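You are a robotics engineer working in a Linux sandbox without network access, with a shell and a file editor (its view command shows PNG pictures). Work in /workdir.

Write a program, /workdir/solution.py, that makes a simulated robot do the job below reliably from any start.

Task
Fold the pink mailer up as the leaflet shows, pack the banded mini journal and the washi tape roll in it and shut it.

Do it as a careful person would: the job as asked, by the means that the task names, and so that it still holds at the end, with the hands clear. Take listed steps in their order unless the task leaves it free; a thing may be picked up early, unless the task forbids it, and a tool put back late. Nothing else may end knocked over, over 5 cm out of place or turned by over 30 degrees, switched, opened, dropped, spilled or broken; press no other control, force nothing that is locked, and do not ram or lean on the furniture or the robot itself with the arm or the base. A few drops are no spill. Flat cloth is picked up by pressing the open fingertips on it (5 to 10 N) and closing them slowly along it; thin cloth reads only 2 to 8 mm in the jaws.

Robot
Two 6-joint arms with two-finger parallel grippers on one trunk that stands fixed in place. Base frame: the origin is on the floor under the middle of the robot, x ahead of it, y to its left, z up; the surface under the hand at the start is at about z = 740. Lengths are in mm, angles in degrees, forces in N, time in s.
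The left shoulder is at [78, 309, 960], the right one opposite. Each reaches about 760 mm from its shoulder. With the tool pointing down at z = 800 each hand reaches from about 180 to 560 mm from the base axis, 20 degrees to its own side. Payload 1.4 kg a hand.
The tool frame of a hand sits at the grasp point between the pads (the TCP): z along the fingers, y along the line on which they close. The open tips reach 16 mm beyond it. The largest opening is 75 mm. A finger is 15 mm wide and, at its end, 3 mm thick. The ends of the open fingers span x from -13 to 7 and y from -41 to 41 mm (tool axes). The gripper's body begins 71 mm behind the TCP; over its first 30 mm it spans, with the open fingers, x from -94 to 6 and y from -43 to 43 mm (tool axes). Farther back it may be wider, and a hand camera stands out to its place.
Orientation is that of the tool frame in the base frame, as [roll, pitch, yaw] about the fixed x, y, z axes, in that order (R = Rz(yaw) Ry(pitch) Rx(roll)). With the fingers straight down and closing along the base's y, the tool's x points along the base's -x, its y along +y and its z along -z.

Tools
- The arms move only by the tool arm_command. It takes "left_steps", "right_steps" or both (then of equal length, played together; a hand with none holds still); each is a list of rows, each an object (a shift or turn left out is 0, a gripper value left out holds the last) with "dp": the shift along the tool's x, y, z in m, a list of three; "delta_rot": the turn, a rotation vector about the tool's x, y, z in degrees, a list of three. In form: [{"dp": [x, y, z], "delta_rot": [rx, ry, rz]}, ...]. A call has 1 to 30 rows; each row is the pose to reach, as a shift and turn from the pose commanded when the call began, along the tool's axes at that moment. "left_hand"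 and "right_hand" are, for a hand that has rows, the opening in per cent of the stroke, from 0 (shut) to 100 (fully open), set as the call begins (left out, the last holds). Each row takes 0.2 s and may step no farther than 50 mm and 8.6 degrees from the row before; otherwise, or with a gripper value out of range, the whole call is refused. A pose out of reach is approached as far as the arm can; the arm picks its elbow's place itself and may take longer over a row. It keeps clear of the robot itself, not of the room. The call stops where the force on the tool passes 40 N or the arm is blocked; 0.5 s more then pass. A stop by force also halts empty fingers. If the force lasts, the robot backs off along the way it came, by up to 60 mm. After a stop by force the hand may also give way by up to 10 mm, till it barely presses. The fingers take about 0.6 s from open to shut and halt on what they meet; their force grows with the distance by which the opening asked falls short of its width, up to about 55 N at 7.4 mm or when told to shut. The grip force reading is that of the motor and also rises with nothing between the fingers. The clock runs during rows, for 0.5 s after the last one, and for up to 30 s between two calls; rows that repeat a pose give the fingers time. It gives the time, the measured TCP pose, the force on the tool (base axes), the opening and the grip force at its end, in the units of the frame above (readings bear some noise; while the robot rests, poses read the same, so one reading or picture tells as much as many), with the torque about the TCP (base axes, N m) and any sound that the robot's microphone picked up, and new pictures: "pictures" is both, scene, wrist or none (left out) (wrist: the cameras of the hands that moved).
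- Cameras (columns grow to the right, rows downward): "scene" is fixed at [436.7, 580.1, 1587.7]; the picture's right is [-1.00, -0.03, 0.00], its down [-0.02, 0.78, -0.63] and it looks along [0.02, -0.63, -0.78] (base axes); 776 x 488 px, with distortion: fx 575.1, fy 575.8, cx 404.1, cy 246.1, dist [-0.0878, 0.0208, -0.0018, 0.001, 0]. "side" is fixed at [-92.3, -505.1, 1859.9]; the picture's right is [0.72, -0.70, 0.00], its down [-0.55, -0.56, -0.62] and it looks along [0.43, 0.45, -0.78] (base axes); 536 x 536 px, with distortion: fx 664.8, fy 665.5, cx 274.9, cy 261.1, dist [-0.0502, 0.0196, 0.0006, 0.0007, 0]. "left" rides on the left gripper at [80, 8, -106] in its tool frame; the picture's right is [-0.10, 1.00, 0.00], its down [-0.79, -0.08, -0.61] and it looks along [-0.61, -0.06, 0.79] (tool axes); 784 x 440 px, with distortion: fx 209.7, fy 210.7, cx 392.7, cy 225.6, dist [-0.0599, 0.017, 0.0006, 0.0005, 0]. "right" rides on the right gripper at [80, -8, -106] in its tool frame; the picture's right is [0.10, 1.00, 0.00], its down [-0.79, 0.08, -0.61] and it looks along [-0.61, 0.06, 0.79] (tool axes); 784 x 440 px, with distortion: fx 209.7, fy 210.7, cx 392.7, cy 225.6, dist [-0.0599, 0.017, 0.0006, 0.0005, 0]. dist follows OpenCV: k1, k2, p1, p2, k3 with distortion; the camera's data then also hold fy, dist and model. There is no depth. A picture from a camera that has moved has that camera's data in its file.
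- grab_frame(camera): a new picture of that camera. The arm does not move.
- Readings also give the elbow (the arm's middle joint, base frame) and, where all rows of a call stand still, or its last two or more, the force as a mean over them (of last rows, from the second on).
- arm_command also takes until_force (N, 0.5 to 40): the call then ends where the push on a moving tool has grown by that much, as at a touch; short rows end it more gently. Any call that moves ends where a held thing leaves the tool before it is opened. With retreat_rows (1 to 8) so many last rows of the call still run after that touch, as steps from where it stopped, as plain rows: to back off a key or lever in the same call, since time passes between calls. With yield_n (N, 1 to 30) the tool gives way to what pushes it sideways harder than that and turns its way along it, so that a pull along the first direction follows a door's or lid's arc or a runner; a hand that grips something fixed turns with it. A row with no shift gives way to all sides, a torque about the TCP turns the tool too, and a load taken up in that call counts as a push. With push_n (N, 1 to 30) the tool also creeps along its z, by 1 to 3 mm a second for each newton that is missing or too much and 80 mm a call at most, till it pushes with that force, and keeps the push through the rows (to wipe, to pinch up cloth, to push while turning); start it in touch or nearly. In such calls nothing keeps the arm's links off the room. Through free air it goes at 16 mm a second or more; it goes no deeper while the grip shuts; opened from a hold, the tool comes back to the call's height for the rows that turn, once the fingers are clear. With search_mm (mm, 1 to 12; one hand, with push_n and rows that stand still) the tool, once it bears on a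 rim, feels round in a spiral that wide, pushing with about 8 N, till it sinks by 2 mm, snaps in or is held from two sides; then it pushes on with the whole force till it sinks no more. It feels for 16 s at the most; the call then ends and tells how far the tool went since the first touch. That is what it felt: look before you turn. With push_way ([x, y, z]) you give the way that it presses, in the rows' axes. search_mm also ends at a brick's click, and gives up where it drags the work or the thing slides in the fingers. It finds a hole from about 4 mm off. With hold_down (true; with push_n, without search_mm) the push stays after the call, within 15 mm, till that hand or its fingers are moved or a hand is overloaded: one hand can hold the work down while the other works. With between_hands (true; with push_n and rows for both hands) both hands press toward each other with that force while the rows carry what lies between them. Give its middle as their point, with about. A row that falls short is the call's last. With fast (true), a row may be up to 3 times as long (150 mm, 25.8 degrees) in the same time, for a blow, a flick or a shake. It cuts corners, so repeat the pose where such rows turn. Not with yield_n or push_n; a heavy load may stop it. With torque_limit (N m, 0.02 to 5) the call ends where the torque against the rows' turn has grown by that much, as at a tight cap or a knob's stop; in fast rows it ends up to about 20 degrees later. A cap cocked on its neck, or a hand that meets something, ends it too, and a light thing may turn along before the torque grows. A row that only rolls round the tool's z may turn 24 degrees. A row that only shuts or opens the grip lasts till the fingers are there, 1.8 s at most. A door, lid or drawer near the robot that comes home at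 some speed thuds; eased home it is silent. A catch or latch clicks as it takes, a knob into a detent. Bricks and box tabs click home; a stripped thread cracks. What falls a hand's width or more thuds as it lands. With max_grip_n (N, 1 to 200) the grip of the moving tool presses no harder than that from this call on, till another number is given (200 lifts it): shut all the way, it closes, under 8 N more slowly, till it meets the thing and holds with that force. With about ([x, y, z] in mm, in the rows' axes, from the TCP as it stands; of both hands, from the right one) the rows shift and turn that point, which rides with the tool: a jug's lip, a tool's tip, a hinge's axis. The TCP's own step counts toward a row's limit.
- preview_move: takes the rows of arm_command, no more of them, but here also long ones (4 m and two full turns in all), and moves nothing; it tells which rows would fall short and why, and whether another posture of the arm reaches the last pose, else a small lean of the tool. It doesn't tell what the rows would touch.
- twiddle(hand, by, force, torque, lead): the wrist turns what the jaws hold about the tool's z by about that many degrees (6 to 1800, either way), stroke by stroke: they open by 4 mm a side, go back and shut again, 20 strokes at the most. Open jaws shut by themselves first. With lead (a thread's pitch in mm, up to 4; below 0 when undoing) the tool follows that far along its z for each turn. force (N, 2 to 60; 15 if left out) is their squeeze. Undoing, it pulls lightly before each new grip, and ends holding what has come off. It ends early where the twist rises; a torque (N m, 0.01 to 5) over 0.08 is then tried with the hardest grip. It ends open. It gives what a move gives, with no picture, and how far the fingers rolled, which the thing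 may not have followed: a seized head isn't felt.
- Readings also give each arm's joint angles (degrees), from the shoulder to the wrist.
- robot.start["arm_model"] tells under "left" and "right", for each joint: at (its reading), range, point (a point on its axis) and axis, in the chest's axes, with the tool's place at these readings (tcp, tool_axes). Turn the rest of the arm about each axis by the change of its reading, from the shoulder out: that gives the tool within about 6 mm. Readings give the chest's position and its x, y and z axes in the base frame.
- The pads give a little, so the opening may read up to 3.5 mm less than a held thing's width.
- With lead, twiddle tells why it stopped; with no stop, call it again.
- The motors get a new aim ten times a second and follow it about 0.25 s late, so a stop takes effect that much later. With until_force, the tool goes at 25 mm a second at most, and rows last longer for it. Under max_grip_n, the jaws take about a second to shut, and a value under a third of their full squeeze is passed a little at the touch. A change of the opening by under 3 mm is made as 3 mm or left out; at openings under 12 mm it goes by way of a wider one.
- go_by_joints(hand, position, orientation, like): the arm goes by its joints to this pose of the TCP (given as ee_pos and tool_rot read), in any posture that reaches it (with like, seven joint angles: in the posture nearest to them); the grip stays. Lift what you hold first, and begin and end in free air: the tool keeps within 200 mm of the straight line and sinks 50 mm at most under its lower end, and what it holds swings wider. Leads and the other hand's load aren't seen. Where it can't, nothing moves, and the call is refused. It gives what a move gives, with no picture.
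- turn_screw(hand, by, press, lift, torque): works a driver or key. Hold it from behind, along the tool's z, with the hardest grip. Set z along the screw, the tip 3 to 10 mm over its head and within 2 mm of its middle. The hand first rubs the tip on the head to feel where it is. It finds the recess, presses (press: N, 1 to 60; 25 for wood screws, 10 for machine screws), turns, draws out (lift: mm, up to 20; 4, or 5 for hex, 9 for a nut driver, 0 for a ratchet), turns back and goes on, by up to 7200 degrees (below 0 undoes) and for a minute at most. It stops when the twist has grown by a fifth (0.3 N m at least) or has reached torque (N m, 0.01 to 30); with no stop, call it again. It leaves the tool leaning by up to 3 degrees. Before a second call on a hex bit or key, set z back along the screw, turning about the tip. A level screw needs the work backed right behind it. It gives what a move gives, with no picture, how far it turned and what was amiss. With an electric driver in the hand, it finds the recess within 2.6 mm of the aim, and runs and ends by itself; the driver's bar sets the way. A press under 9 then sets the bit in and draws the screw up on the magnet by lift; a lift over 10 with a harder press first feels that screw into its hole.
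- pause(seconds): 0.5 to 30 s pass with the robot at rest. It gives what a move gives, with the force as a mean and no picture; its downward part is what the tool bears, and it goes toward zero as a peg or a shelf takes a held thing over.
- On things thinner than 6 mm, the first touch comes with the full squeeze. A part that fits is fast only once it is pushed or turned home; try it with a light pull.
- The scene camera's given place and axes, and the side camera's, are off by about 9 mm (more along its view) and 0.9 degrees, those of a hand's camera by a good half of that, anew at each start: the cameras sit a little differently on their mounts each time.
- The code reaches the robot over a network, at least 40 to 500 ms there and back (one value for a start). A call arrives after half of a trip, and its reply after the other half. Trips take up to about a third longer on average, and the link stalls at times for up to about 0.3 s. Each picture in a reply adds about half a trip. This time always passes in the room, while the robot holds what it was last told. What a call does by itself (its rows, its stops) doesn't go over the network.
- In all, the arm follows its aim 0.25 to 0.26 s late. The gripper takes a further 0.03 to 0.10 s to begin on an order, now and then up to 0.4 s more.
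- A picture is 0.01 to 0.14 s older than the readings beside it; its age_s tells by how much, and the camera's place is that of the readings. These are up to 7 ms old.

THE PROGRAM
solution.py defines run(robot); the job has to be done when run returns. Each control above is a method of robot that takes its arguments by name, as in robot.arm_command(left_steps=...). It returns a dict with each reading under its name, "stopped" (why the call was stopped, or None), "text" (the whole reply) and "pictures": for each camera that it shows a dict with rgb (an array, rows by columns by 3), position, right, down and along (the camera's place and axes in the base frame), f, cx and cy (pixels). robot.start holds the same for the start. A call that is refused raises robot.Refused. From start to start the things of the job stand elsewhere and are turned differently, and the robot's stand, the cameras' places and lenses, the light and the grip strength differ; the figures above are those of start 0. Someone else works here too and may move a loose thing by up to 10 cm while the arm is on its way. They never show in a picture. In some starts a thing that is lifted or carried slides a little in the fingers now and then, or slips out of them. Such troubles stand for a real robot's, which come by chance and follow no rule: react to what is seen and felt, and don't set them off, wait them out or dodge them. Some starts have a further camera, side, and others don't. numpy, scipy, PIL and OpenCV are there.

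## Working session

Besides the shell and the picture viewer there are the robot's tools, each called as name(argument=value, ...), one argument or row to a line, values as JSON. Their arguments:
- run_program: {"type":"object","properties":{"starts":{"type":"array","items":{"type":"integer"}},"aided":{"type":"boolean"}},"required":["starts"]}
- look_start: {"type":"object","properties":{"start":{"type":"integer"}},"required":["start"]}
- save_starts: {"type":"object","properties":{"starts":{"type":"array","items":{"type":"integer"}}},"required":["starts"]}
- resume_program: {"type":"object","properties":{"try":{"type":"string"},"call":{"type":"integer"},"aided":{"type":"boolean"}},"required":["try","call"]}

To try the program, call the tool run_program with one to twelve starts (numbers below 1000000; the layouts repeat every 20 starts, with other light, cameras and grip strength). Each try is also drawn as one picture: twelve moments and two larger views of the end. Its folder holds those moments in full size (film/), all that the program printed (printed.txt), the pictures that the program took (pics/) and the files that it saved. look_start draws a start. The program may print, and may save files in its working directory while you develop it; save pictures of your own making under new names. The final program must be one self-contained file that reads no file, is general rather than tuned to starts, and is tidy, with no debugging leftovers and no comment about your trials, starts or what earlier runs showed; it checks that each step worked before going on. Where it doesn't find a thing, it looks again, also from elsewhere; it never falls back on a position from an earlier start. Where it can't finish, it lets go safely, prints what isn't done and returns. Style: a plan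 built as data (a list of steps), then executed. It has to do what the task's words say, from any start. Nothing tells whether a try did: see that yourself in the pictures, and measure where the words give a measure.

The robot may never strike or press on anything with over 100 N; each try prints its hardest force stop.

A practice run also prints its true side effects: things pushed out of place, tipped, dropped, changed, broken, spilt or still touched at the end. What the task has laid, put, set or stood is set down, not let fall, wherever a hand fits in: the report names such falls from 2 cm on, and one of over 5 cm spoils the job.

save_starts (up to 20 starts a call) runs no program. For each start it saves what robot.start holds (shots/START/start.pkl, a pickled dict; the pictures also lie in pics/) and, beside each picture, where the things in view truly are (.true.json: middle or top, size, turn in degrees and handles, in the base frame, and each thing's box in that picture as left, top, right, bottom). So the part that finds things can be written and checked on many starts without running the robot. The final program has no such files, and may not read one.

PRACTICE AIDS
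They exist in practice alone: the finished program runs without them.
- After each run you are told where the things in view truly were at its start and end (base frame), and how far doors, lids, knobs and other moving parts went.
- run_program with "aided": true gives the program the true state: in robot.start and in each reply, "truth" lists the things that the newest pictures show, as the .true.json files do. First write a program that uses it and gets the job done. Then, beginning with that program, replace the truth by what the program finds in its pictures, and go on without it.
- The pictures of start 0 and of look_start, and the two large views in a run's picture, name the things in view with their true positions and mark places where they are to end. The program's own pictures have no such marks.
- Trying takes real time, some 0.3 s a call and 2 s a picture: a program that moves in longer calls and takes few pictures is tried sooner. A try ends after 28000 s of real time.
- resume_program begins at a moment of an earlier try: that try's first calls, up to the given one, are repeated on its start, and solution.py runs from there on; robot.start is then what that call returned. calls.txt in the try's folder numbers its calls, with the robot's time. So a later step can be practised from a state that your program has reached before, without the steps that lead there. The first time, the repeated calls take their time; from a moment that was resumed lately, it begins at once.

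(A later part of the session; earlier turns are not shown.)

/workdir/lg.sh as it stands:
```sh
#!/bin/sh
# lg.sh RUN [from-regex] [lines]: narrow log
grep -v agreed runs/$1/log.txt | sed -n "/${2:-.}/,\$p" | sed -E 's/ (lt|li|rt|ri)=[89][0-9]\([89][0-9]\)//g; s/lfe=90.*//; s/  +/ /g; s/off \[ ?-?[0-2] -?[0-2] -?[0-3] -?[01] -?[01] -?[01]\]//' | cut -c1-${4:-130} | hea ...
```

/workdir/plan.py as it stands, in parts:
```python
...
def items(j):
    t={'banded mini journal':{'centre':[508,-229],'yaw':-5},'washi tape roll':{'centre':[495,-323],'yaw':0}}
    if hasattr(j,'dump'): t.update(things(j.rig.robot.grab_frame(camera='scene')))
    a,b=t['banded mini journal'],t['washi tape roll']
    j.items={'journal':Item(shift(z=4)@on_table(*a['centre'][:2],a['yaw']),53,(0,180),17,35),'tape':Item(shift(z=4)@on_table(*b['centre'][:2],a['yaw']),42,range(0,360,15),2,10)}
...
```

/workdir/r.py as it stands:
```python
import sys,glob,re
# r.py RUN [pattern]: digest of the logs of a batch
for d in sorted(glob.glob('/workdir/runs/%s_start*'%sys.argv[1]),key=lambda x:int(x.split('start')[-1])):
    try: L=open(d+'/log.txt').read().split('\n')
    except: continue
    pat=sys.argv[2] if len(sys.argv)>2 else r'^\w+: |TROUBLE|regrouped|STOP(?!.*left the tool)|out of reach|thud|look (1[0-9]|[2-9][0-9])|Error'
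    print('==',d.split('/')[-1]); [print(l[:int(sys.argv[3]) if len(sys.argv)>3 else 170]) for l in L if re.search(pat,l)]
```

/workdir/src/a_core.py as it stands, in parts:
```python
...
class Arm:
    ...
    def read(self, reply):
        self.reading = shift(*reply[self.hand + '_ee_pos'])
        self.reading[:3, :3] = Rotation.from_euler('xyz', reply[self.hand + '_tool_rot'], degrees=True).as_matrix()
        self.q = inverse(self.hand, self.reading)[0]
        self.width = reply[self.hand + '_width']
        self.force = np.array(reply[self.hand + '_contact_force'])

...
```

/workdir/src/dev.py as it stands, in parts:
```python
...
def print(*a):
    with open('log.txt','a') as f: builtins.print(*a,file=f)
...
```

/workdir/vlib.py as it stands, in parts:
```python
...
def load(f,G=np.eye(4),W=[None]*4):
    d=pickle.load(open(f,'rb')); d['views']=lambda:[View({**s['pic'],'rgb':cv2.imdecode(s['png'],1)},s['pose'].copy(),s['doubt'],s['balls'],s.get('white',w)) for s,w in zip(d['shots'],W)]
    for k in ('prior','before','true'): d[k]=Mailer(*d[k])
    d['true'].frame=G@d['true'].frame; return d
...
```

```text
truly, at the end (base frame, mm): pink mailer middle [402.0, 97.0, 741.0], turned -88.0 degrees; pink mailer lid middle [402.0, 97.0, 797.0], turned to 91.5 degrees (shut 90.0, open 0.0); pink mailer right wall top middle [404.0, 11.0, 799.0], turned to 92.8 degrees (shut 90.0, open 0.0); pink mailer front wall middle [350.0, 95.0, 770.0], turned to 89.3 degrees (shut 90.0, open 0.0); pink mailer tuck flap middle [353.0, 95.0, 769.0], turned to 88.1 degrees (shut 90.0, open 0.0); pink mailer right lid wing middle [405.0, 20.0, 776.0], turned to 90.0 degrees (shut 90.0, open 0.0); pink mailer right front ear middle [375.0, 11.0, 769.0], turned to 89.4 degrees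 (shut 90.0, open 0.0); pink mailer right inner wall middle [404.0, 15.0, 771.0], turned to 86.5 degrees (shut 90.0, open 0.0); pink mailer right outer wall middle [404.0, 8.0, 771.0], turned to 89.5 degrees (shut 90.0, open 0.0); pink mailer back wall middle [453.0, 98.0, 771.0], turned to 91.2 degrees (shut 90.0, open 0.0); pink mailer left wall top middle [399.0, 182.0, 799.0], turned to 94.6 degrees (shut 90.0, open 0.0); pink mailer left lid wing middle [401.0, 174.0, 776.0], turned to 89.2 degrees (shut 90.0, open 0.0); pink mailer left inner wall middle [400.0, 178.0, 771.0], turned to 84.7 degrees (shut 90.0, open 0.0); pink mailer left outer wall middle [399.0, 185.0, 771.0], turned to 89.5 degrees (shut 90.0, open 0.0); order board middle [493.0, -157.0, 742.0], turned 172.0 degrees; mailer leaflet middle [764.0, 137.0, 873.0], turned -94.0 degrees
truly, parts that move: pink mailer front wall turns from 90 (shut) to 0 (open) degrees: 0 at the start, 0 to 142.9 on the way, 89.3 at the end; pink mailer left front ear turns from 90 (shut) to 0 (open) degrees: -0 at the start, -18.7 to 143.3 on the way, 89.4 at the end; pink mailer left outer wall turns from 90 (shut) to 0 (open) degrees: -0 at the start, -3.7 to 90.4 on the way, 89.5 at the end; pink mailer back wall turns from 90 (shut) to 0 (open) degrees: -0 at the start, -0.7 to 91.3 on the way, 91.2 at the end; pink mailer right front ear turns from 90 (shut) to 0 (open) degrees: -0 at the start, -16.8 to 134.7 on the way, 89.4 at the end; pink mailer left wall top turns from 90 (shut) to 0 (open) degrees: -0 at the start, -0 to 99.2 on the way, 94.6 at the end; pink mailer right outer wall turns from 90 (shut) to 0 (open) degrees: -0 at the start, -0 to 90.4 on the way, 89.5 at the end; pink mailer left back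 ear turns from 90 (shut) to 0 (open) degrees: 0 at the start, -20.3 to 144.2 on the way, 89.5 at the end
done [] 0 cheats 2 clicks 1084s

start 68: the program ran to its end; ended at 1253 s after 731 calls; force stops 0; side effects: none; picture: runs/140_start68/film.png
truly, at the start (base frame, mm): pink mailer middle [328.0, 178.0, 741.0], turned -75.0 degrees; banded mini journal middle [370.0, -188.0, 752.0], turned 176.0 degrees; pink mailer inside top [331.0, 179.0, 743.0], turned -75.0 degrees; washi tape roll middle [383.0, -94.0, 752.0], turned -8.0 degrees; order board middle [375.0, -148.0, 742.0], turned 172.0 degrees; pink mailer right inner wall middle [374.0, 2.0, 741.0], turned to -0.0 degrees (shut 90.0, open 0.0); pink mailer right wall top middle [366.0, 33.0, 741.0], turned to -0.0 degrees (shut 90.0, open 0.0); pink mailer right front ear middle [279.0, 53.0, 741.0], turned to -0.0 degrees (shut 90.0, open 0.0); pink mailer front wall middle [250.0, 157.0, 741.0], turned to 0.0 degrees (shut 90.0, open 0.0); pink mailer right outer wall middle [358.0, 64.0, 741.0], turned to -0.0 degrees (shut 90.0, open 0.0); pink mailer back wall middle [406.0, 198.0, 741.0], turned to -0.0 degrees (shut 90.0, open 0.0); pink mailer left front ear middle [224.0, 261.0, 741.0], turned to -0.0 degrees (shut 90.0, open 0.0); pink mailer left outer wall middle [298.0, 291.0, 741.0], turned to -0.0 degrees (shut 90.0, open 0.0); pink mailer right back ear middle [431.0, 94.0, 741.0], turned to 0.0 degrees (shut 90.0, open 0.0); pink mailer left back ear middle [377.0, 302.0, 741.0], turned to 0.0 degrees (shut 90.0, open 0.0); pink mailer left wall top middle [289.0, 322.0, 741.0], turned to -0.0 degrees (shut 90.0, open 0.0)
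truly, at the end (base frame, mm): pink mailer lid middle [394.0, 94.0, 797.0], turned to 91.5 degrees (shut 90.0, open 0.0); pink mailer right wall top middle [395.0, 9.0, 799.0], turned to 92.7 degrees (shut 90.0, open 0.0); pink mailer front wall middle [342.0, 94.0, 770.0], turned to 89.3 degrees (shut 90.0, open 0.0); pink mailer tuck flap middle [345.0, 94.0, 769.0], turned to 88.1 degrees (shut 90.0, open 0.0); pink mailer right lid wing middle [396.0, 18.0, 776.0], turned to 91.9 degrees (shut 90.0, open 0.0); pink mailer right front ear middle [366.0, 9.0, 769.0], turned to 89.4 degrees (shut 90.0, open 0.0); pink mailer right inner wall middle [395.0, 13.0, 771.0], turned to 86.5 degrees (shut 90.0, open 0.0); pink mailer right outer wall middle [395.0, 6.0, 771.0], turned to 89.5 degrees (shut 90.0, open 0.0); pink mailer back wall middle [445.0, 95.0, 771.0], turned to 91.2 degrees (shut 90.0, open 0.0); pink mailer left wall top middle [393.0, 179.0, 799.0], turned to 94.3 degrees (shut 90.0, open 0.0); pink mailer left lid wing middle [394.0, 171.0, 776.0], turned to 89.4 degrees (shut 90.0, open 0.0); pink mailer left inner wall middle [393.0, 176.0, 771.0], turned to 84.9 degrees (shut 90.0, open 0.0); pink mailer left outer wall middle [393.0, 183.0, 771.0], turned to 89.5 degrees (shut 90.0, open 0.0); order board middle [374.0, -150.0, 742.0], turned 173.0 degrees; mailer leaflet middle [727.0, 304.0, 873.0], turned -76.0 degrees
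truly, parts that move: pink mailer right inner wall turns from 90 (shut) to 0 (open) degrees: -0 at the start, -0 to 110.9 on the way, 86.5 at the end; pink mailer right wall top turns from 90 (shut) to 0 (open) degrees: -0 at the start, -0 to 94.7 on the way, 92.7 at the end; pink mailer right front ear turns from 90 (shut) to 0 (open) degrees: -0 at the start, -15.4 to 141.8 on the way, 89.4 at the end; pink mailer front wall turns from 90 (shut) to 0 (open) degrees: 0 at the start, -0.6 to 142.3 on the way, 89.3 at the end; pink mailer right outer wall turns from 90 (shut) to 0 (open) degrees: -0 at the start, -0 to 90.4 on the way, 89.5 at the end; pink mailer back wall turns from 90 (shut) to 0 (open) degrees: -0 at the start, -1.2 to 143.6 on the way, 91.2 at the end; pink mailer left front ear turns from 90 (shut) to 0 (open) degrees: -0 at the start, -17.4 to 144.7 on the way, 89.4 at the end; pink mailer left outer wall turns from 90 (shut) to 0 (open) degrees: -0 at the start, -4.5 to 90.4 on the way, 89.5 at the end
done [] 0 cheats 2 clicks 1102s

start 70: the program ran to its end; ended at 1332 s after 791 calls; force stops 0; side effects: none; picture: runs/140_start70/film.png
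truly, at the start (base frame, mm): pink mailer middle [364.0, 108.0, 741.0], turned -19.0 degrees; banded mini journal middle [519.0, -88.0, 752.0], turned 65.0 degrees; pink mailer inside top [366.0, 112.0, 743.0], turned -19.0 degrees; washi tape roll middle [603.0, -133.0, 752.0], turned -119.0 degrees; pink mailer left outer wall middle [253.0, 146.0, 741.0], turned to -0.0 degrees (shut 90.0, open 0.0); pink mailer left back ear middle [289.0, 218.0, 741.0], turned to 0.0 degrees (shut 90.0, open 0.0); pink mailer left wall top middle [223.0, 157.0, 741.0], turned to -0.0 degrees (shut 90.0, open 0.0); pink mailer back wall middle [391.0, 184.0, 741.0], turned to -0.0 degrees (shut 90.0, open 0.0); pink mailer left front ear middle [237.0, 68.0, 741.0], turned to -0.0 degrees (shut 90.0, open 0.0); pink mailer front wall middle [338.0, 32.0, 741.0], turned to 0.0 degrees (shut 90.0, open 0.0); pink mailer left inner wall middle [193.0, 167.0, 741.0], turned to -0.0 degrees (shut 90.0, open 0.0); pink mailer left lid wing middle [324.0, 291.0, 741.0], turned to 0.0 degrees (shut 90.0, open 0.0); pink mailer lid middle [416.0, 259.0, 741.0], turned to -0.0 degrees (shut 90.0, open 0.0); pink mailer right outer wall middle [475.0, 70.0, 741.0], turned to -0.0 degrees (shut 90.0, open 0.0); pink mailer right back ear middle [492.0, 148.0, 741.0], turned to 0.0 degrees (shut 90.0, open 0.0); pink mailer right front ear middle [440.0, -2.0, 741.0], turned to -0.0 degrees (shut 90.0, open 0.0)
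truly, at the end (base frame, mm): pink mailer middle [396.0, 88.0, 741.0], turned -90.0 degrees; pink mailer lid middle [397.0, 88.0, 797.0], turned to 91.5 degrees (shut 90.0, open 0.0); pink mailer right wall top middle [397.0, 3.0, 799.0], turned to 92.6 degrees (shut 90.0, open 0.0); pink mailer front wall middle [345.0, 88.0, 770.0], turned to 89.3 degrees (shut 90.0, open 0.0); pink mailer tuck flap middle [348.0, 88.0, 769.0], turned to 88.1 degrees (shut 90.0, open 0.0); pink mailer right lid wing middle [398.0, 11.0, 776.0], turned to 90.5 degrees (shut 90.0, open 0.0); pink mailer right front ear middle [368.0, 3.0, 769.0], turned to 89.4 degrees (shut 90.0, open 0.0); pink mailer right inner wall middle [397.0, 7.0, 771.0], turned to 86.7 degrees (shut 90.0, open 0.0); pink mailer right outer wall middle [397.0, -1.0, 771.0], turned to 89.5 degrees (shut 90.0, open 0.0); pink mailer back wall middle [447.0, 88.0, 771.0], turned to 91.2 degrees (shut 90.0, open 0.0); pink mailer left wall top middle [396.0, 173.0, 799.0], turned to 94.0 degrees (shut 90.0, open 0.0); pink mailer left lid wing middle [397.0, 165.0, 776.0], turned to 89.3 degrees (shut 90.0, open 0.0); pink mailer left inner wall middle [396.0, 169.0, 771.0], turned to 85.2 degrees (shut 90.0, open 0.0); pink mailer left outer wall middle [396.0, 176.0, 771.0], turned to 89.5 degrees (shut 90.0, open 0.0); order board middle [554.0, -107.0, 742.0], turned 61.0 degrees; mailer leaflet middle [642.0, 368.0, 873.0], turned -57.0 degrees
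truly, parts that move: pink mailer left outer wall turns from 90 (shut) to 0 (open) degrees: -0 at the start, -4 to 90.4 on the way, 89.5 at the end; pink mailer left back ear turns from 90 (shut) to 0 (open) degrees: 0 at the start, -19.5 to 145.2 on the way, 90 at the end; pink mailer left wall top turns from 90 (shut) to 0 (open) degrees: -0 at the start, -0.1 to 97.7 on the way, 94 at the end; pink mailer back wall turns from 90 (shut) to 0 (open) degrees: -0 at the start, -1.2 to 91.3 on the way, 91.2 at the end; pink mailer left front ear turns from 90 (shut) to 0 (open) degrees: -0 at the start, -18.6 to 142.3 on the way, 89.4 at the end; pink mailer front wall turns from 90 (shut) to 0 (open) degrees: 0 at the start, -0.3 to 142.9 on the way, 89.3 at the end; pink mailer left inner wall turns from 90 (shut) to 0 (open) degrees: -0 at the start, -0 to 111.2 on the way, 85.2 at the end; pink mailer left lid wing turns from 90 (shut) to 0 (open) degrees: 0 at the start, -0.4 to 149.4 on the way, 89.3 at the end
done ['back'] 0 cheats 2 clicks 1212s

start 71: the program ran to its end; ended at 199 s after 120 calls; force stops 0; side effects: none; picture: runs/140_start71/film.png
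truly, at the start (base frame, mm): pink mailer middle [382.0, 48.0, 741.0], turned -107.0 degrees; banded mini journal middle [411.0, -214.0, 752.0], turned -72.0 degrees; pink mailer inside top [386.0, 47.0, 743.0], turned -107.0 degrees; washi tape roll middle [319.0, -238.0, 752.0], turned 104.0 degrees; order board middle [373.0, -224.0, 742.0], turned -76.0 degrees; pink mailer right inner wall middle [330.0, -126.0, 741.0], turned to -0.0 degrees (shut 90.0, open 0.0); pink mailer right wall top middle [339.0, -96.0, 741.0], turned to -0.0 degrees (shut 90.0, open 0.0); pink mailer right outer wall middle [348.0, -65.0, 741.0], turned to -0.0 degrees (shut 90.0, open 0.0); pink mailer right back ear middle [427.0, -78.0, 741.0], turned to 0.0 degrees (shut 90.0, open 0.0); pink mailer right front ear middle [275.0, -32.0, 741.0], turned to -0.0 degrees (shut 90.0, open 0.0); pink mailer right lid wing middle [507.0, -92.0, 741.0], turned to 0.0 degrees (shut 90.0, open 0.0); pink mailer left inner wall middle [434.0, 221.0, 741.0], turned to -0.0 degrees (shut 90.0, open 0.0); pink mailer back wall middle [459.0, 25.0, 741.0], turned to -0.0 degrees (shut 90.0, open 0.0); pink mailer left front ear middle [337.0, 173.0, 741.0], turned to -0.0 degrees (shut 90.0, open 0.0); pink mailer front wall middle [305.0, 71.0, 741.0], turned to 0.0 degrees (shut 90.0, open 0.0); pink mailer left wall top middle [425.0, 191.0, 741.0], turned to -0.0 degrees (shut 90.0, open 0.0)
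truly, at the end (base frame, mm): pink mailer middle [382.0, 48.0, 741.0], turned -107.0 degrees; banded mini journal middle [411.0, -214.0, 752.0], turned -72.0 degrees; pink mailer inside top [386.0, 47.0, 743.0], turned -107.0 degrees; washi tape roll middle [319.0, -238.0, 752.0], turned 104.0 degrees; pink mailer right inner wall middle [330.0, -126.0, 741.0], turned to -0.0 degrees (shut 90.0, open 0.0); pink mailer right wall top middle [339.0, -96.0, 741.0], turned to -0.0 degrees (shut 90.0, open 0.0); order board middle [373.0, -224.0, 742.0], turned -76.0 degrees; pink mailer right outer wall middle [348.0, -65.0, 741.0], turned to -0.0 degrees (shut 90.0, open 0.0); pink mailer right back ear middle [427.0, -78.0, 741.0], turned to 0.0 degrees (shut 90.0, open 0.0); pink mailer right front ear middle [275.0, -32.0, 741.0], turned to -0.0 degrees (shut 90.0, open 0.0); pink mailer right lid wing middle [507.0, -92.0, 741.0], turned to 0.0 degrees (shut 90.0, open 0.0); pink mailer back wall middle [459.0, 25.0, 741.0], turned to -0.0 degrees (shut 90.0, open 0.0); pink mailer front wall middle [305.0, 71.0, 741.0], turned to 0.0 degrees (shut 90.0, open 0.0); pink mailer lid middle [535.0, 2.0, 741.0], turned to -0.0 degrees (shut 90.0, open 0.0); pink mailer left inner wall middle [434.0, 221.0, 741.0], turned to -0.0 degrees (shut 90.0, open 0.0); pink mailer tuck flap middle [607.0, -20.0, 741.0], turned to -0.0 degrees (shut 90.0, open 0.0)
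truly, parts that move: pink mailer right inner wall turns from 90 (shut) to 0 (open) degrees: -0 at the start, -0 to -0 on the way, -0 at the end; pink mailer right wall top turns from 90 (shut) to 0 (open) degrees: -0 at the start, -0 to -0 on the way, -0 at the end; pink mailer right outer wall turns from 90 (shut) to 0 (open) degrees: -0 at the start, -0 to -0 on the way, -0 at the end; pink mailer right back ear turns from 90 (shut) to 0 (open) degrees: 0 at the start, 0 to 0 on the way, 0 at the end; pink mailer right front ear turns from 90 (shut) to 0 (open) degrees: -0 at the start, -0 to -0 on the way, -0 at the end; pink mailer right lid wing turns from 90 (shut) to 0 (open) degrees: 0 at the start, 0 to 0 on the way, 0 at the end; pink mailer left inner wall turns from 90 (shut) to 0 (open) degrees: -0 at the start, -0 to -0 on the way, -0 at the end; pink mailer back wall turns from 90 (shut) to 0 (open) degrees: -0 at the start, -0 to -0 on the way, -0 at the end
LEFT survey ['survey', 'survey', 'survey', 'survey'] 0 cheats 0 clicks 170s

start 82: the program ran to its end; ended at 1312 s after 793 calls; force stops 1, the hardest at 40 N; side effects: none; picture: runs/140_start82/film.png
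truly, at the start (base frame, mm): pink mailer middle [291.0, 130.0, 741.0], turned -55.0 degrees; banded mini journal middle [221.0, -142.0, 752.0], turned 58.0 degrees; pink mailer inside top [295.0, 133.0, 743.0], turned -55.0 degrees; washi tape roll middle [298.0, -198.0, 752.0], turned -126.0 degrees; pink mailer back wall middle [357.0, 177.0, 741.0], turned to -0.0 degrees (shut 90.0, open 0.0); pink mailer front wall middle [226.0, 84.0, 741.0], turned to 0.0 degrees (shut 90.0, open 0.0); pink mailer right outer wall middle [359.0, 34.0, 741.0], turned to -0.0 degrees (shut 90.0, open 0.0); pink mailer right back ear middle [418.0, 88.0, 741.0], turned to 0.0 degrees (shut 90.0, open 0.0); pink mailer left outer wall middle [224.0, 226.0, 741.0], turned to -0.0 degrees (shut 90.0, open 0.0); pink mailer left back ear middle [294.0, 264.0, 741.0], turned to 0.0 degrees (shut 90.0, open 0.0); pink mailer right front ear middle [289.0, -3.0, 741.0], turned to -0.0 degrees (shut 90.0, open 0.0); pink mailer right wall top middle [378.0, 8.0, 741.0], turned to -0.0 degrees (shut 90.0, open 0.0); pink mailer left front ear middle [165.0, 172.0, 741.0], turned to -0.0 degrees (shut 90.0, open 0.0); pink mailer lid middle [422.0, 222.0, 741.0], turned to -0.0 degrees (shut 90.0, open 0.0); pink mailer left wall top middle [205.0, 253.0, 741.0], turned to -0.0 degrees (shut 90.0, open 0.0); order board middle [254.0, -165.0, 742.0], turned 54.0 degrees
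truly, at the end (base frame, mm): pink mailer middle [404.0, 97.0, 741.0], turned -88.0 degrees; pink mailer lid middle [404.0, 97.0, 797.0], turned to 91.5 degrees (shut 90.0, open 0.0); pink mailer right wall top middle [407.0, 12.0, 799.0], turned to 92.2 degrees (shut 90.0, open 0.0); pink mailer front wall middle [352.0, 95.0, 770.0], turned to 89.3 degrees (shut 90.0, open 0.0); pink mailer tuck flap middle [355.0, 95.0, 769.0], turned to 88.1 degrees (shut 90.0, open 0.0); pink mailer right lid wing middle [408.0, 21.0, 776.0], turned to 92.5 degrees (shut 90.0, open 0.0); pink mailer right front ear middle [378.0, 11.0, 769.0], turned to 89.4 degrees (shut 90.0, open 0.0); pink mailer right inner wall middle [407.0, 16.0, 771.0], turned to 87.1 degrees (shut 90.0, open 0.0); pink mailer right outer wall middle [407.0, 9.0, 771.0], turned to 89.5 degrees (shut 90.0, open 0.0); pink mailer back wall middle [455.0, 99.0, 771.0], turned to 91.2 degrees (shut 90.0, open 0.0); pink mailer left wall top middle [400.0, 182.0, 799.0], turned to 94.3 degrees (shut 90.0, open 0.0); pink mailer left lid wing middle [402.0, 174.0, 776.0], turned to 89.0 degrees (shut 90.0, open 0.0); pink mailer left inner wall middle [401.0, 178.0, 771.0], turned to 85.0 degrees (shut 90.0, open 0.0); pink mailer left outer wall middle [400.0, 186.0, 771.0], turned to 89.5 degrees (shut 90.0, open 0.0); order board middle [254.0, -165.0, 742.0], turned 54.0 degrees; mailer leaflet middle [666.0, 149.0, 873.0], turned -99.0 degrees
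truly, parts that move: pink mailer back wall turns from 90 (shut) to 0 (open) degrees: -0 at the start, -0.9 to 91.3 on the way, 91.2 at the end; pink mailer front wall turns from 90 (shut) to 0 (open) degrees: 0 at the start, 0 to 142.7 on the way, 89.3 at the end; pink mailer right outer wall turns from 90 (shut) to 0 (open) degrees: -0 at the start, -0.2 to 90.4 on the way, 89.5 at the end; pink mailer right back ear turns from 90 (shut) to 0 (open) degrees: 0 at the start, -18 to 144.5 on the way, 89.4 at the end; pink mailer left outer wall turns from 90 (shut) to 0 (open) degrees: -0 at the start, -4.6 to 90.4 on the way, 89.5 at the end; pink mailer left back ear turns from 90 (shut) to 0 (open) degrees: 0 at the start, -19.9 to 145.7 on the way, 89.9 at the end; pink mailer right front ear turns from 90 (shut) to 0 (open) degrees: -0 at the start, -16.2 to 142.7 on the way, 89.4 at the end; pink mailer right wall top turns from 90 (shut) to 0 (open) degrees: -0 at the start, -0 to 98.1 on the way, 92.2 at the end
done [] 0 cheats 2 clicks 1211s

start 73: the program ran to its end; ended at 1084 s after 707 calls; force stops 0; side effects: none; picture: runs/140_start73/film.png
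truly, at the start (base frame, mm): pink mailer middle [341.0, 152.0, 741.0], turned -84.0 degrees; banded mini journal middle [378.0, -200.0, 752.0], turned -91.0 degrees; pink mailer inside top [345.0, 152.0, 743.0], turned -84.0 degrees; washi tape roll middle [284.0, -193.0, 752.0], turned 85.0 degrees; pink mailer front wall middle [261.0, 144.0, 741.0], turned to 0.0 degrees (shut 90.0, open 0.0); pink mailer left front ear middle [251.0, 251.0, 741.0], turned to -0.0 degrees (shut 90.0, open 0.0); pink mailer right front ear middle [273.0, 37.0, 741.0], turned to -0.0 degrees (shut 90.0, open 0.0); pink mailer left outer wall middle [329.0, 269.0, 741.0], turned to -0.0 degrees (shut 90.0, open 0.0); pink mailer back wall middle [421.0, 160.0, 741.0], turned to -0.0 degrees (shut 90.0, open 0.0); order board middle [338.0, -197.0, 742.0], turned -95.0 degrees; pink mailer right outer wall middle [352.0, 35.0, 741.0], turned to -0.0 degrees (shut 90.0, open 0.0); pink mailer left wall top middle [326.0, 301.0, 741.0], turned to -0.0 degrees (shut 90.0, open 0.0); pink mailer right inner wall middle [359.0, -29.0, 741.0], turned to -0.0 degrees (shut 90.0, open 0.0); pink mailer right wall top middle [355.0, 3.0, 741.0], turned to -0.0 degrees (shut 90.0, open 0.0); pink mailer left back ear middle [409.0, 267.0, 741.0], turned to 0.0 degrees (shut 90.0, open 0.0); pink mailer right back ear middle [430.0, 53.0, 741.0], turned to 0.0 degrees (shut 90.0, open 0.0)
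truly, at the end (base frame, mm): pink mailer middle [401.0, 95.0, 741.0], turned -90.0 degrees; banded mini journal middle [400.0, 115.0, 751.0], turned -90.0 degrees; pink mailer inside top [405.0, 95.0, 743.0], turned -90.0 degrees; washi tape roll middle [388.0, 64.0, 751.0], turned 16.0 degrees; pink mailer left lid wing middle [456.0, 193.0, 850.0], turned to -0.3 degrees (shut 90.0, open 0.0); pink mailer right lid wing middle [454.0, -3.0, 850.0], turned to -1.1 degrees (shut 90.0, open 0.0); pink mailer left wall top middle [402.0, 180.0, 800.0], turned to 88.1 degrees (shut 90.0, open 0.0); pink mailer right wall top middle [401.0, 10.0, 799.0], turned to 93.4 degrees (shut 90.0, open 0.0); pink mailer left outer wall middle [402.0, 184.0, 771.0], turned to 89.5 degrees (shut 90.0, open 0.0); pink mailer left inner wall middle [402.0, 176.0, 772.0], turned to 91.2 degrees (shut 90.0, open 0.0); pink mailer right outer wall middle [401.0, 6.0, 771.0], turned to 89.5 degrees (shut 90.0, open 0.0); pink mailer right inner wall middle [401.0, 14.0, 771.0], turned to 85.8 degrees (shut 90.0, open 0.0); order board middle [338.0, -197.0, 742.0], turned -95.0 degrees; pink mailer tuck flap middle [458.0, 95.0, 925.0], turned to -0.9 degrees (shut 90.0, open 0.0); pink mailer lid middle [455.0, 95.0, 849.0], turned to -1.3 degrees (shut 90.0, open 0.0); pink mailer front wall middle [350.0, 95.0, 770.0], turned to 89.5 degrees (shut 90.0, open 0.0)
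truly, parts that move: pink mailer front wall turns from 90 (shut) to 0 (open) degrees: 0 at the start, 0 to 142.3 on the way, 89.5 at the end; pink mailer left front ear turns from 90 (shut) to 0 (open) degrees: -0 at the start, -17.4 to 143.6 on the way, 89.4 at the end; pink mailer right front ear turns from 90 (shut) to 0 (open) degrees: -0 at the start, -15.4 to 137.5 on the way, 89.4 at the end; pink mailer left outer wall turns from 90 (shut) to 0 (open) degrees: -0 at the start, -4.7 to 90.4 on the way, 89.5 at the end; pink mailer back wall turns from 90 (shut) to 0 (open) degrees: -0 at the start, -1 to 89.6 on the way, 89.5 at the end; pink mailer right outer wall turns from 90 (shut) to 0 (open) degrees: -0 at the start, -0 to 90.4 on the way, 89.5 at the end; pink mailer left wall top turns from 90 (shut) to 0 (open) degrees: -0 at the start, -0.4 to 96.3 on the way, 88.1 at the end; pink mailer right inner wall turns from 90 (shut) to 0 (open) degrees: -0 at the start, -0 to 111.2 on the way, 85.8 at the end
LEFT wing1 ['wing1', 'wing1', 'wing1', 'wing1'] 0 cheats 2 clicks 1013s

start 74: the program ran to its end; ended at 1081 s after 734 calls; force stops 0; side effects: none; picture: runs/140_start74/film.png
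truly, at the start (base frame, mm): pink mailer middle [407.0, 151.0, 741.0], turned -72.0 degrees; banded mini journal middle [505.0, -134.0, 752.0], turned 132.0 degrees; pink mailer inside top [411.0, 152.0, 743.0], turned -72.0 degrees; washi tape roll middle [580.0, -75.0, 752.0], turned -52.0 degrees; pink mailer left front ear middle [299.0, 229.0, 741.0], turned to -0.0 degrees (shut 90.0, open 0.0); pink mailer left outer wall middle [371.0, 263.0, 741.0], turned to -0.0 degrees (shut 90.0, open 0.0); pink mailer front wall middle [331.0, 126.0, 741.0], turned to 0.0 degrees (shut 90.0, open 0.0); pink mailer left wall top middle [361.0, 294.0, 741.0], turned to -0.0 degrees (shut 90.0, open 0.0); pink mailer left inner wall middle [351.0, 324.0, 741.0], turned to -0.0 degrees (shut 90.0, open 0.0); pink mailer left back ear middle [449.0, 277.0, 741.0], turned to 0.0 degrees (shut 90.0, open 0.0); pink mailer back wall middle [484.0, 176.0, 741.0], turned to -0.0 degrees (shut 90.0, open 0.0); pink mailer right front ear middle [365.0, 24.0, 741.0], turned to -0.0 degrees (shut 90.0, open 0.0); pink mailer right inner wall middle [463.0, -22.0, 741.0], turned to -0.0 degrees (shut 90.0, open 0.0); pink mailer right wall top middle [453.0, 8.0, 741.0], turned to -0.0 degrees (shut 90.0, open 0.0); pink mailer right outer wall middle [443.0, 39.0, 741.0], turned to -0.0 degrees (shut 90.0, open 0.0); pink mailer left lid wing middle [529.0, 293.0, 741.0], turned to 0.0 degrees (shut 90.0, open 0.0)
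truly, at the end (base frame, mm): pink mailer middle [398.0, 92.0, 741.0], turned -91.0 degrees; pink mailer lid middle [399.0, 92.0, 797.0], turned to 91.4 degrees (shut 90.0, open 0.0); pink mailer right wall top middle [396.0, 6.0, 799.0], turned to 93.4 degrees (shut 90.0, open 0.0); pink mailer front wall middle [346.0, 93.0, 770.0], turned to 89.3 degrees (shut 90.0, open 0.0); pink mailer tuck flap middle [349.0, 93.0, 769.0], turned to 88.1 degrees (shut 90.0, open 0.0); pink mailer right lid wing middle [398.0, 15.0, 776.0], turned to 91.7 degrees (shut 90.0, open 0.0); pink mailer right front ear middle [367.0, 7.0, 769.0], turned to 89.4 degrees (shut 90.0, open 0.0); pink mailer right inner wall middle [396.0, 10.0, 771.0], turned to 85.9 degrees (shut 90.0, open 0.0); pink mailer right outer wall middle [396.0, 3.0, 771.0], turned to 89.5 degrees (shut 90.0, open 0.0); pink mailer back wall middle [449.0, 90.0, 771.0], turned to 91.2 degrees (shut 90.0, open 0.0); pink mailer left wall top middle [400.0, 177.0, 799.0], turned to 94.0 degrees (shut 90.0, open 0.0); pink mailer left lid wing middle [401.0, 169.0, 776.0], turned to 89.0 degrees (shut 90.0, open 0.0); pink mailer left inner wall middle [400.0, 173.0, 771.0], turned to 85.3 degrees (shut 90.0, open 0.0); pink mailer left outer wall middle [400.0, 180.0, 771.0], turned to 89.5 degrees (shut 90.0, open 0.0); order board middle [536.0, -109.0, 742.0], turned 128.0 degrees
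truly, parts that move: pink mailer left front ear turns from 90 (shut) to 0 (open) degrees: -0 at the start, -20.1 to 142.9 on the way, 89.4 at the end; pink mailer left outer wall turns from 90 (shut) to 0 (open) degrees: -0 at the start, -5.4 to 90.4 on the way, 89.5 at the end; pink mailer front wall turns from 90 (shut) to 0 (open) degrees: 0 at the start, 0 to 143.5 on the way, 89.3 at the end; pink mailer left wall top turns from 90 (shut) to 0 (open) degrees: -0 at the start, -0 to 99.1 on the way, 94 at the end; pink mailer left inner wall turns from 90 (shut) to 0 (open) degrees: -0 at the start, -0 to 110.6 on the way, 85.3 at the end; pink mailer left back ear turns from 90 (shut) to 0 (open) degrees: 0 at the start, -18.1 to 145.6 on the way, 90 at the end; pink mailer back wall turns from 90 (shut) to 0 (open) degrees: -0 at the start, -1.1 to 91.3 on the way, 91.2 at the end; pink mailer right front ear turns from 90 (shut) to 0 (open) degrees: -0 at the start, -17.9 to 138.3 on the way, 89.4 at the end
done [] 0 cheats 2 clicks 1051s
```

```bash
cd /workdir; python3 r.py 140 '^\w+: |JUMP|LOST|STOP(?!.*left the tool)|thud|settle miss|look (1[0-9]|[2-9][0-9])' 150
```

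```text
== 140_start61
roll: the right wall did not close on its ears
  341 look 73 ri rt=75(53) ri=105(52)  
  352 look 69 ri rt=74(56) ri=105(54)  
  358 look 71 ri li=13(17) rt=74(55) ri=105(52)  
  366 look 16 lfe back=90(82) rt=74(55) off [ 1 -2  7 -9  0  0]  
== 140_start63
== 140_start64
== 140_start65
  280 look 11 lbe lbe=-6(-18) li=14(9)  
  294 look 13 lbe lbe=-6(-20)  
  300 look 10 lbe lbe=-6(-19) lt=41(45)  
== 140_start66
  86 look 75 front front=0(80)  
== 140_start67
  settle miss 4
== 140_start68
== 140_start70
  111 look 1 rw  JUMP [ 27.  -12.1   8. ] 
  142 look 3 li  JUMP [23.3 -8.4  4.1] 
  197 look 3 li lt=34(52) li=24(7) off [ 0 -1 -2  0  0  0] JUMP [-20.2  -3.1  -4.5] 
back: the mailer slid in the fingers
  769 look 11 flap lid=91(86)  
== 140_start71
survey: the right camera saw too little of the mailer
survey: the right camera saw too little of the mailer
survey: the right camera saw too little of the mailer
survey: the right camera saw too little of the mailer
== 140_start73
  settle miss 7
  settle miss 13
wing1: the left hand is caught on something
  settle miss 14
wing1: the left hand is caught on something
  settle miss 16
wing1: the left hand is caught on something
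  settle miss 17
wing1: the left hand is caught on something
== 140_start74
== 140_start82
106 STOP ('stopped in row 2 (left hand): the force on the tool passed its limit at 40 N (the readings are from after the stop); the commanded pose is 
```

```bash
cd /workdir; ./lg.sh 140_start71 . 30; ./lg.sh 140_start73 'MARK.*pack2' 50 150
```

```text
 leaflet 1.13 [668. 89.2 -86. ]
 NO sight right
 NO sight right
 NO sight right
 NO sight right
 NO sight right
 NO sight right
 NO sight right
 NO sight right
survey: the right camera saw too little of the mailer
MARK 31 TROUBLE survey t=50 [ 390 46 -106 0 0 0] 
MARK 31 regrouped t=50 [ 390 46 -106 0 0 0] 
 leaflet 1.35 [664.8 98.8 -89. ]
 NO sight right
 NO sight right
 NO sight right
 NO sight right
 NO sight right
 NO sight right
 NO sight right
 NO sight right
survey: the right camera saw too little of the mailer
MARK 60 TROUBLE survey t=96 [ 390 47 -106 0 0 0] 
MARK 60 regrouped t=96 [ 390 47 -106 0 0 0] 
 leaflet 1.66 [668. 94. -86.]
 NO sight right
 NO sight right
 NO sight right
 NO sight right
 NO sight right
MARK 586 pack2 t=918 [398 95 -90 0 0 -1] front=88 back=90 
 592 look 3 back  
 597 pinned | err [-2.5 2.2 1. ] F [ 0.6 -0.3 15.5] w 0.0
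 602 look 6 front  
 settle miss 13
wing1: the left hand is caught on something
MARK 606 TROUBLE wing1 t=945 [399 96 -90 0 0 -1] front=93 back=89 
 610 look 7 front off [ 0 -3 -2 0 0 0] 
 617 look 3 lid  
MARK 617 regrouped t=959 [399 95 -90 0 0 -1] front=89 back=89 
 623 look 2 rw 
 627 pinned | err [-2.4 0.2 0.2] F [ 4.9 -3.5 16.8] w 0.0
 632 look 5 front 
 settle miss 14
wing1: the left hand is caught on something
MARK 636 TROUBLE wing1 t=986 [398 96 -90 0 0 -2] front=93 back=89 
 640 look 6 front  
 647 look 3 lid  
MARK 647 regrouped t=1000 [399 95 -90 0 0 -2] front=89 back=89 
 653 look 2 rw 
 656 pinned | err [-2.2 0. 0. ] F [ 5.3 -4.5 16.5] w 0.0
 661 look 8 front off [ 1 -5 -4 0 0 0] 
 settle miss 16
wing1: the left hand is caught on something
MARK 665 TROUBLE wing1 t=1026 [402 97 -91 0 0 1] front=92 back=89 
 672 look 4 rw  
 678 look 3 lid  
MARK 678 regrouped t=1042 [399 95 -90 0 0 -2] front=88 back=89 
 684 look 3 rw  
 687 pinned | err [-1.4 -1.6 0.1] F [ 3.8 -4.1 16.1] w 0.0
 692 look 6 front  
 settle miss 17
wing1: the left hand is caught on something
MARK 696 TROUBLE wing1 t=1068 [399 95 -90 0 0 -1] front=92 back=89 
 700 look 6 front  
 707 look 3 rw  
```

```bash
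cd /workdir; cat > /tmp/tr.py <<'EOF'
import sys,pickle,numpy as np
np.set_printoptions(precision=1,suppress=True,linewidth=200)
T=pickle.load(open('/workdir/runs/%s/trace.pkl'%sys.argv[1],'rb')); a,b=int(sys.argv[2]),int(sys.argv[3])
for hand,n,cmd,q,push,miss,lag,st in T:
    if a<=n<=b: print(hand[0],n,len(cmd),'cmd',cmd[-1],'q',q,'miss %.1f'%miss,'lag',lag,(st or '')[:30])
EOF
cp /tmp/tr.py tr.py; python3 tr.py 140_start73 586 606; ls runs/140_start73/pics | sed -n '1,400p' | grep -E '^0?(59|60)' | head -30; grep -E '^ *(59[0-9]|60[0-6])' runs/140_start73/calls.txt | cut -c1-200
```

```text
l 587 1 cmd [-2.1 22.6 95.6 65.8 80.6 -3.9] q [-2.2 22.  96.3 65.3 80.8 -3.8] miss 1.4 lag [-0.  0. -0.  0. -0. -0.] 
r 588 19 cmd [ 46.4  31.1 102.5   9.7  67.7 -58.1] q [ 46.5  31.6 102.4   9.9  68.  -58. ] miss 4.1 lag [ 0. -0.  0. -0.  0. -0.] 
r 593 6 cmd [ 48.1  42.2 100.    0.1  68.7 -56.4] q [ 47.9  41.3 100.5   0.2  68.3 -56.7] miss 8.4 lag [-0.1 -0.4  0.1 -0.1 -0.2 -0. ] 
r 594 1 cmd [ 48.3  43.3  99.5   0.1  69.2 -56.2] q [ 48.2  42.7 100.3  -0.1  69.1 -56.3] miss 2.6 lag [ 0.2  0.6 -0.4 -0.1  0.3  0.2] 
r 595 1 cmd [ 48.3  43.3  99.1   0.4  69.  -56.3] q [ 48.2  42.8  99.5   0.2  68.9 -56.4] miss 1.7 lag [ 0.1  0.6 -0.7  0.1  0.1  0.1] 
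r 596 1 cmd [ 48.3  43.1  99.4   0.4  69.  -56.4] q [ 48.2  42.8  99.5   0.2  68.9 -56.4] miss 1.7 lag [ 0.1  0.5 -0.5  0.2  0.1  0. ] 
r 597 15 cmd [ 48.3  49.9 102.6   7.4  71.  -55.4] q [ 48.3  44.6  99.9  -1.1  69.4 -56.5] miss 3.5 lag [ 0.1  0.5 -0.5  0.2  0.1  0. ] 
l 598 7 cmd [-3.5 66.2 34.7 88.  54.3 -4.5] q [-3.3 64.7 35.8 87.1 54.8 -4.2] miss 12.9 lag [ 0.  0. -0.  0. -0. -0.] 
l 603 3 cmd [-1.4 70.6 32.  88.  54.3 -7.8] q [-1.6 69.6 33.5 87.5 54.4 -7.6] miss 16.0 lag [-0.2  1.3 -0.9  3.2 -0.4 -0.2] 
l 604 1 cmd [-1.1 70.4 31.6 88.  54.5 -7.8] q [-1.4 69.4 33.6 86.9 54.4 -7.6] miss 17.1 lag [ 0.1  1.  -1.4  5.  -0.2 -0.2] 
l 605 1 cmd [-1.  70.4 31.  88.  54.8 -7.8] q [-1.3 71.2 29.1 89.  54.5 -7.6] miss 19.6 lag [ 0.3  1.  -1.9  5.   0.1 -0.2] 
l 606 1 cmd [-0.9 68.9 34.  88.  55.  -7.8] q [-1.1 68.5 35.3 86.7 54.8 -7.7] miss 13.4 lag [ 0.3 -0.4  1.1  5.   0.3 -0.2] 
060_left.json
060_left.png
590 927.3 s grab_frame
591 927.6 s grab_frame
592 928.0 s grab_frame
593 930.4 s arm_command
594 931.3 s arm_command
595 932.2 s arm_command
596 933.2 s arm_command
597 936.9 s arm_command
598 939.1 s arm_command
599 939.4 s grab_frame
600 939.7 s grab_frame
601 940.1 s grab_frame
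602 940.4 s grab_frame
603 942.1 s arm_command
604 943.1 s arm_command
605 944.0 s arm_command
606 944.9 s arm_command
```

```bash
cd /workdir; cat ol.py | head -40; python3 - <<'EOF'
import pickle,glob,numpy as np
np.set_printoptions(precision=1,suppress=True,linewidth=200)
import solution
Z=[]
for d in sorted(glob.glob('runs/1[34]*_start*')):
    f=sorted(glob.glob(d+'/st_*.pkl'),key=lambda x:int(x.split('_')[-1][:-4]))
    if len(f)<10: continue
    s=pickle.load(open(f[-1],'rb'))
    Z.append(np.r_[s['left']['zero'],s['right']['zero']])
    if d.startswith('runs/140'): print(d[5:],s['left']['zero'],s['right']['zero'])
Z=np.array(Z); print(len(Z),Z.mean(0),Z.std(0),Z.min(0),Z.max(0),sep='\n')
EOF
```

```text
import pickle,time,itertools
for _f in ('a_core','b_model','c_vision','c2_eyes','c3_push','d1_bench','d_skills'): exec(open('/workdir/src/%s.py'%_f).read())
np.set_printoptions(precision=1, suppress=True, linewidth=200)
def state(run,n):
    d=pickle.load(open('/workdir/runs/%s/st_%d.pkl'%(run,n),'rb')); return Mailer(d['frame'],d['angles']),d
NM=list(PANELS); DT=[]
for n in NM:
    m=np.ones((420,400),np.uint8); cv2.fillPoly(m,[np.round(CORNERS[n][:,:2]+200).astype(np.int32)],0); DT.append(cv2.distanceTransform(m,cv2.DIST_L2,5))
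DT=np.array(DT)
def dist(F,P):
    L=np.einsum('kji,knj->kni',F[:,:3,:3],P[None]-F[:,None,:3,3]); c=np.clip(np.round(L[...,:2]+200),0,399).astype(int)
    return np.hypot(DT[np.arange(len(F))[:,None],c[...,1],c[...,0]],L[...,2]).min(0)-1.5
def fine(width):
    b=[]
    for z in np.arange(14,-34,-3.):
        back=np.interp(-z,[-14,-7,0,11,22,33],[-2,-11,-20,-35,-50,-98]); r=np.interp(-z,[-14,-7,0,11,22,33],[3,4,5,8,12,15])/2
        for x in np.linspace(back+r,7-r,2+int((7-back)/5)): b+=[(x,s*(width/2+r),z-r+2,r) for s in (-1,1)]
    return np.array(b)
def room(hand,T,F,width=0,other=None,skip=0):
    q=inverse(hand,T)[0]; b=arm_shape(hand,q,width); f=fine(width); f[:,:3]=apply(T,f[:,:3]); c=np.vstack([b,f]); c=c[np.linalg.norm(c[:,:3]-apply(T,TIP),axis=1)>skip]
    r=[(dist(F,c[:,:3])-c[:,3]).min(),(c[:,2]-c[:,3]-TABLE).min(),leeway(hand,[T])]
    if other is not None: r.append((np.linalg.norm(b[:,None,:3]-other[:,:3],axis=2)-other[:,3]-b[:,3:]).min())
    return np.array(r)
def frames(b): P=b.panels(); return np.array([P[n] for n in NM])
def search(hand,cases,other=None,width=0,H=range(-30,181,15),L=range(0,81,10),S=range(-180,180,20),top=4,wts=(1,1,0.7,0.3),skip=0):
    trees=[frames(b) for b,_ in cases]; out=[]
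    for h,l,s in itertools.product(H,L,S):
        Ts=[tip_at(p,rot(z=place_of(b.frame)[2])@leaning(hand,h,l,s)) for b,p in cases]
        if leeway(hand,Ts)<2: continue
        r=np.min([room(hand,T,t,width,other,skip) for T,t in zip(Ts,trees)],0); out.append(((r*wts[:len(r)]).min(),(h,l,s),r))
    out.sort(key=lambda x:-x[0])
    for o in out[:top]: print('  %.1f'%o[0],o[1],o[2])
def margins(hand,T,F,width=0,other=None,skip=14,push=None):
    q,sp=inverse(hand,T); b=arm_shape(hand,q,width); f=fine(width); f[:,:3]=apply(T,f[:,:3]); c=np.vstack([b,f]); c=c[np.linalg.norm(c[:,:3]-apply(T,TIP),axis=1)>skip]
    far=np.linalg.norm(c[:,:3]-apply(T,TIP),axis=1); need=np.clip((far-10)/60,0.15,1)
    r=[((dist(F,c[:,:3])-c[:,3])/need).min(),((c[:,2]-c[:,3]-TABLE)/need).min(),min((q-JOINT_LOW).min(),(JOINT_HIGH-q).min())*1.2,sp/2,(off_block(b[:,:3],BEAM)-b[:,3]).min()*0.7]
    r.append(99 if other is None else (np.linalg.norm(b[:,None,:3]-other[:,:3],axis=2)-other[:,3]-b[:,3:]).min()*0.4)
    return np.array(r)
def optimise(f,starts,step,n=250,cap=14,seed=0):
    rng=np.random.default_rng(seed); out=[]
140_start61 [-0.2  0.3  0.2  2.1 -0.8  1.6] [0.  0.2 0.  1.  0.7 2.7]
140_start63 [-0.5 -0.1 -0.2  1.2 -2.5 -0.4] [ 0.1 -0.   0.   1.1  0.5  1.7]
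140_start64 [-0.5 -0.4  0.2  2.  -3.   3.1] [ 0.5 -0.   0.2 -1.4  1.8  1.9]
140_start65 [ 0.2 -0.4  0.3  6.1 -0.9 -1.9] [-0.2  0.5  0.4  0.2 -0.8 -3.9]
140_start66 [-0.2  0.1 -0.3  3.   0.2  2.4] [ 0.2  0.   0.   0.1 -0.7 -1.1]
140_start67 [ 0.2  0.1  0.4  3.6 -0.2 -1.5] [-0.4 -0.4 -0.2 -0.5  0.3  4.6]
140_start68 [ 0.5 -0.  -0.1 -2.8  2.2 -2.9] [ 0.5  0.6 -0.7 -2.6  2.9  2.8]
140_start70 [ 0.2 -0.5  0.1  1.9  2.3  0.8] [-0.1  0.4  0.1 -0.1 -1.3 -1.7]
140_start73 [-0.3 -0.  -1.2 -2.5 -0.8  1.2] [ 0.3 -0.1  0.3 -0.2  0.9  3.4]
140_start74 [ 0.2 -0.1 -0.   2.8  1.3  1. ] [ 1.   0.3 -0.2 -2.9  4.5  1.9]
140_start82 [ 0.1  0.2  0.1 -0.9  0.4  0.2] [-0.2 -0.1 -0.1 -3.  -1.7 -1. ]
30
[-0.  -0.   0.   1.3  0.1 -0.   0.1  0.1  0.1 -1.4  0.4  0.9]
[0.3 0.3 0.4 2.7 1.6 1.6 0.3 0.3 0.3 1.8 1.7 2.4]
[-0.9 -0.6 -1.2 -2.8 -3.4 -3.1 -0.4 -0.4 -0.7 -5.8 -1.7 -3.9]
[0.5 0.7 0.7 6.6 2.3 3.1 1.  0.7 0.6 1.7 4.5 4.6]
```

```bash
cd /workdir; cat > lim.py <<'EOF'
import sys,pickle,glob,re,numpy as np,collections
LOW=np.array([-148,-88,2,-88,2,-118.]);HIGH=np.array([173,118,175,88,178,118.])
R=collections.defaultdict(list)
for d in sorted(glob.glob('/workdir/runs/%s_start*'%sys.argv[1])):
    try: T=pickle.load(open(d+'/trace.pkl','rb'))
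    except: continue
    marks=[(int(m.group(1)),m.group(2)) for m in re.finditer(r'MARK (\d+) (?:TROUBLE )?(\w+)',open(d+'/log.txt').read())]
    best={}
    for hand,n,cmd,q,push,miss,lag,st in T:
        step=next((s for k,s in marks if n<=k),'?'); c=np.array(cmd); m=np.minimum(c-LOW,HIGH-c); m[:,2]=np.minimum(m[:,2],c[:,2]-13.8)
        j=m.min(0).argmin(); key=step,hand[0]
        if key not in best or m.min()<best[key][0]: best[key]=(m.min(),j+1,miss)
    for k,v in best.items(): R[k].append(v)
for k,v in R.items():
    v.sort()
    if v[0][0]<3: print(k,' '.join('%.0f(J%d,%.0f)'%x for x in v[:6]))
EOF
python3 lim.py 140
```

```text
('roll', 'l') -0(J4,5) 0(J4,1) 5(J4,1) 5(J4,5) 7(J4,4) 9(J4,2)
('roll', 'r') 1(J4,3) 1(J4,4) 2(J4,4) 2(J4,3) 3(J4,2) 4(J4,4)
('regrouped', 'l') -0(J4,5) 16(J4,2) 24(J4,1)
('wing1', 'l') -0(J4,13) 0(J4,4) 4(J4,4) 5(J4,2) 6(J4,1) 7(J4,2)
('shut', 'r') -0(J3,4) 0(J3,6) 0(J3,13) 0(J3,7) 0(J3,6) 20(J3,1)
('?', 'l') -0(J4,5)
```

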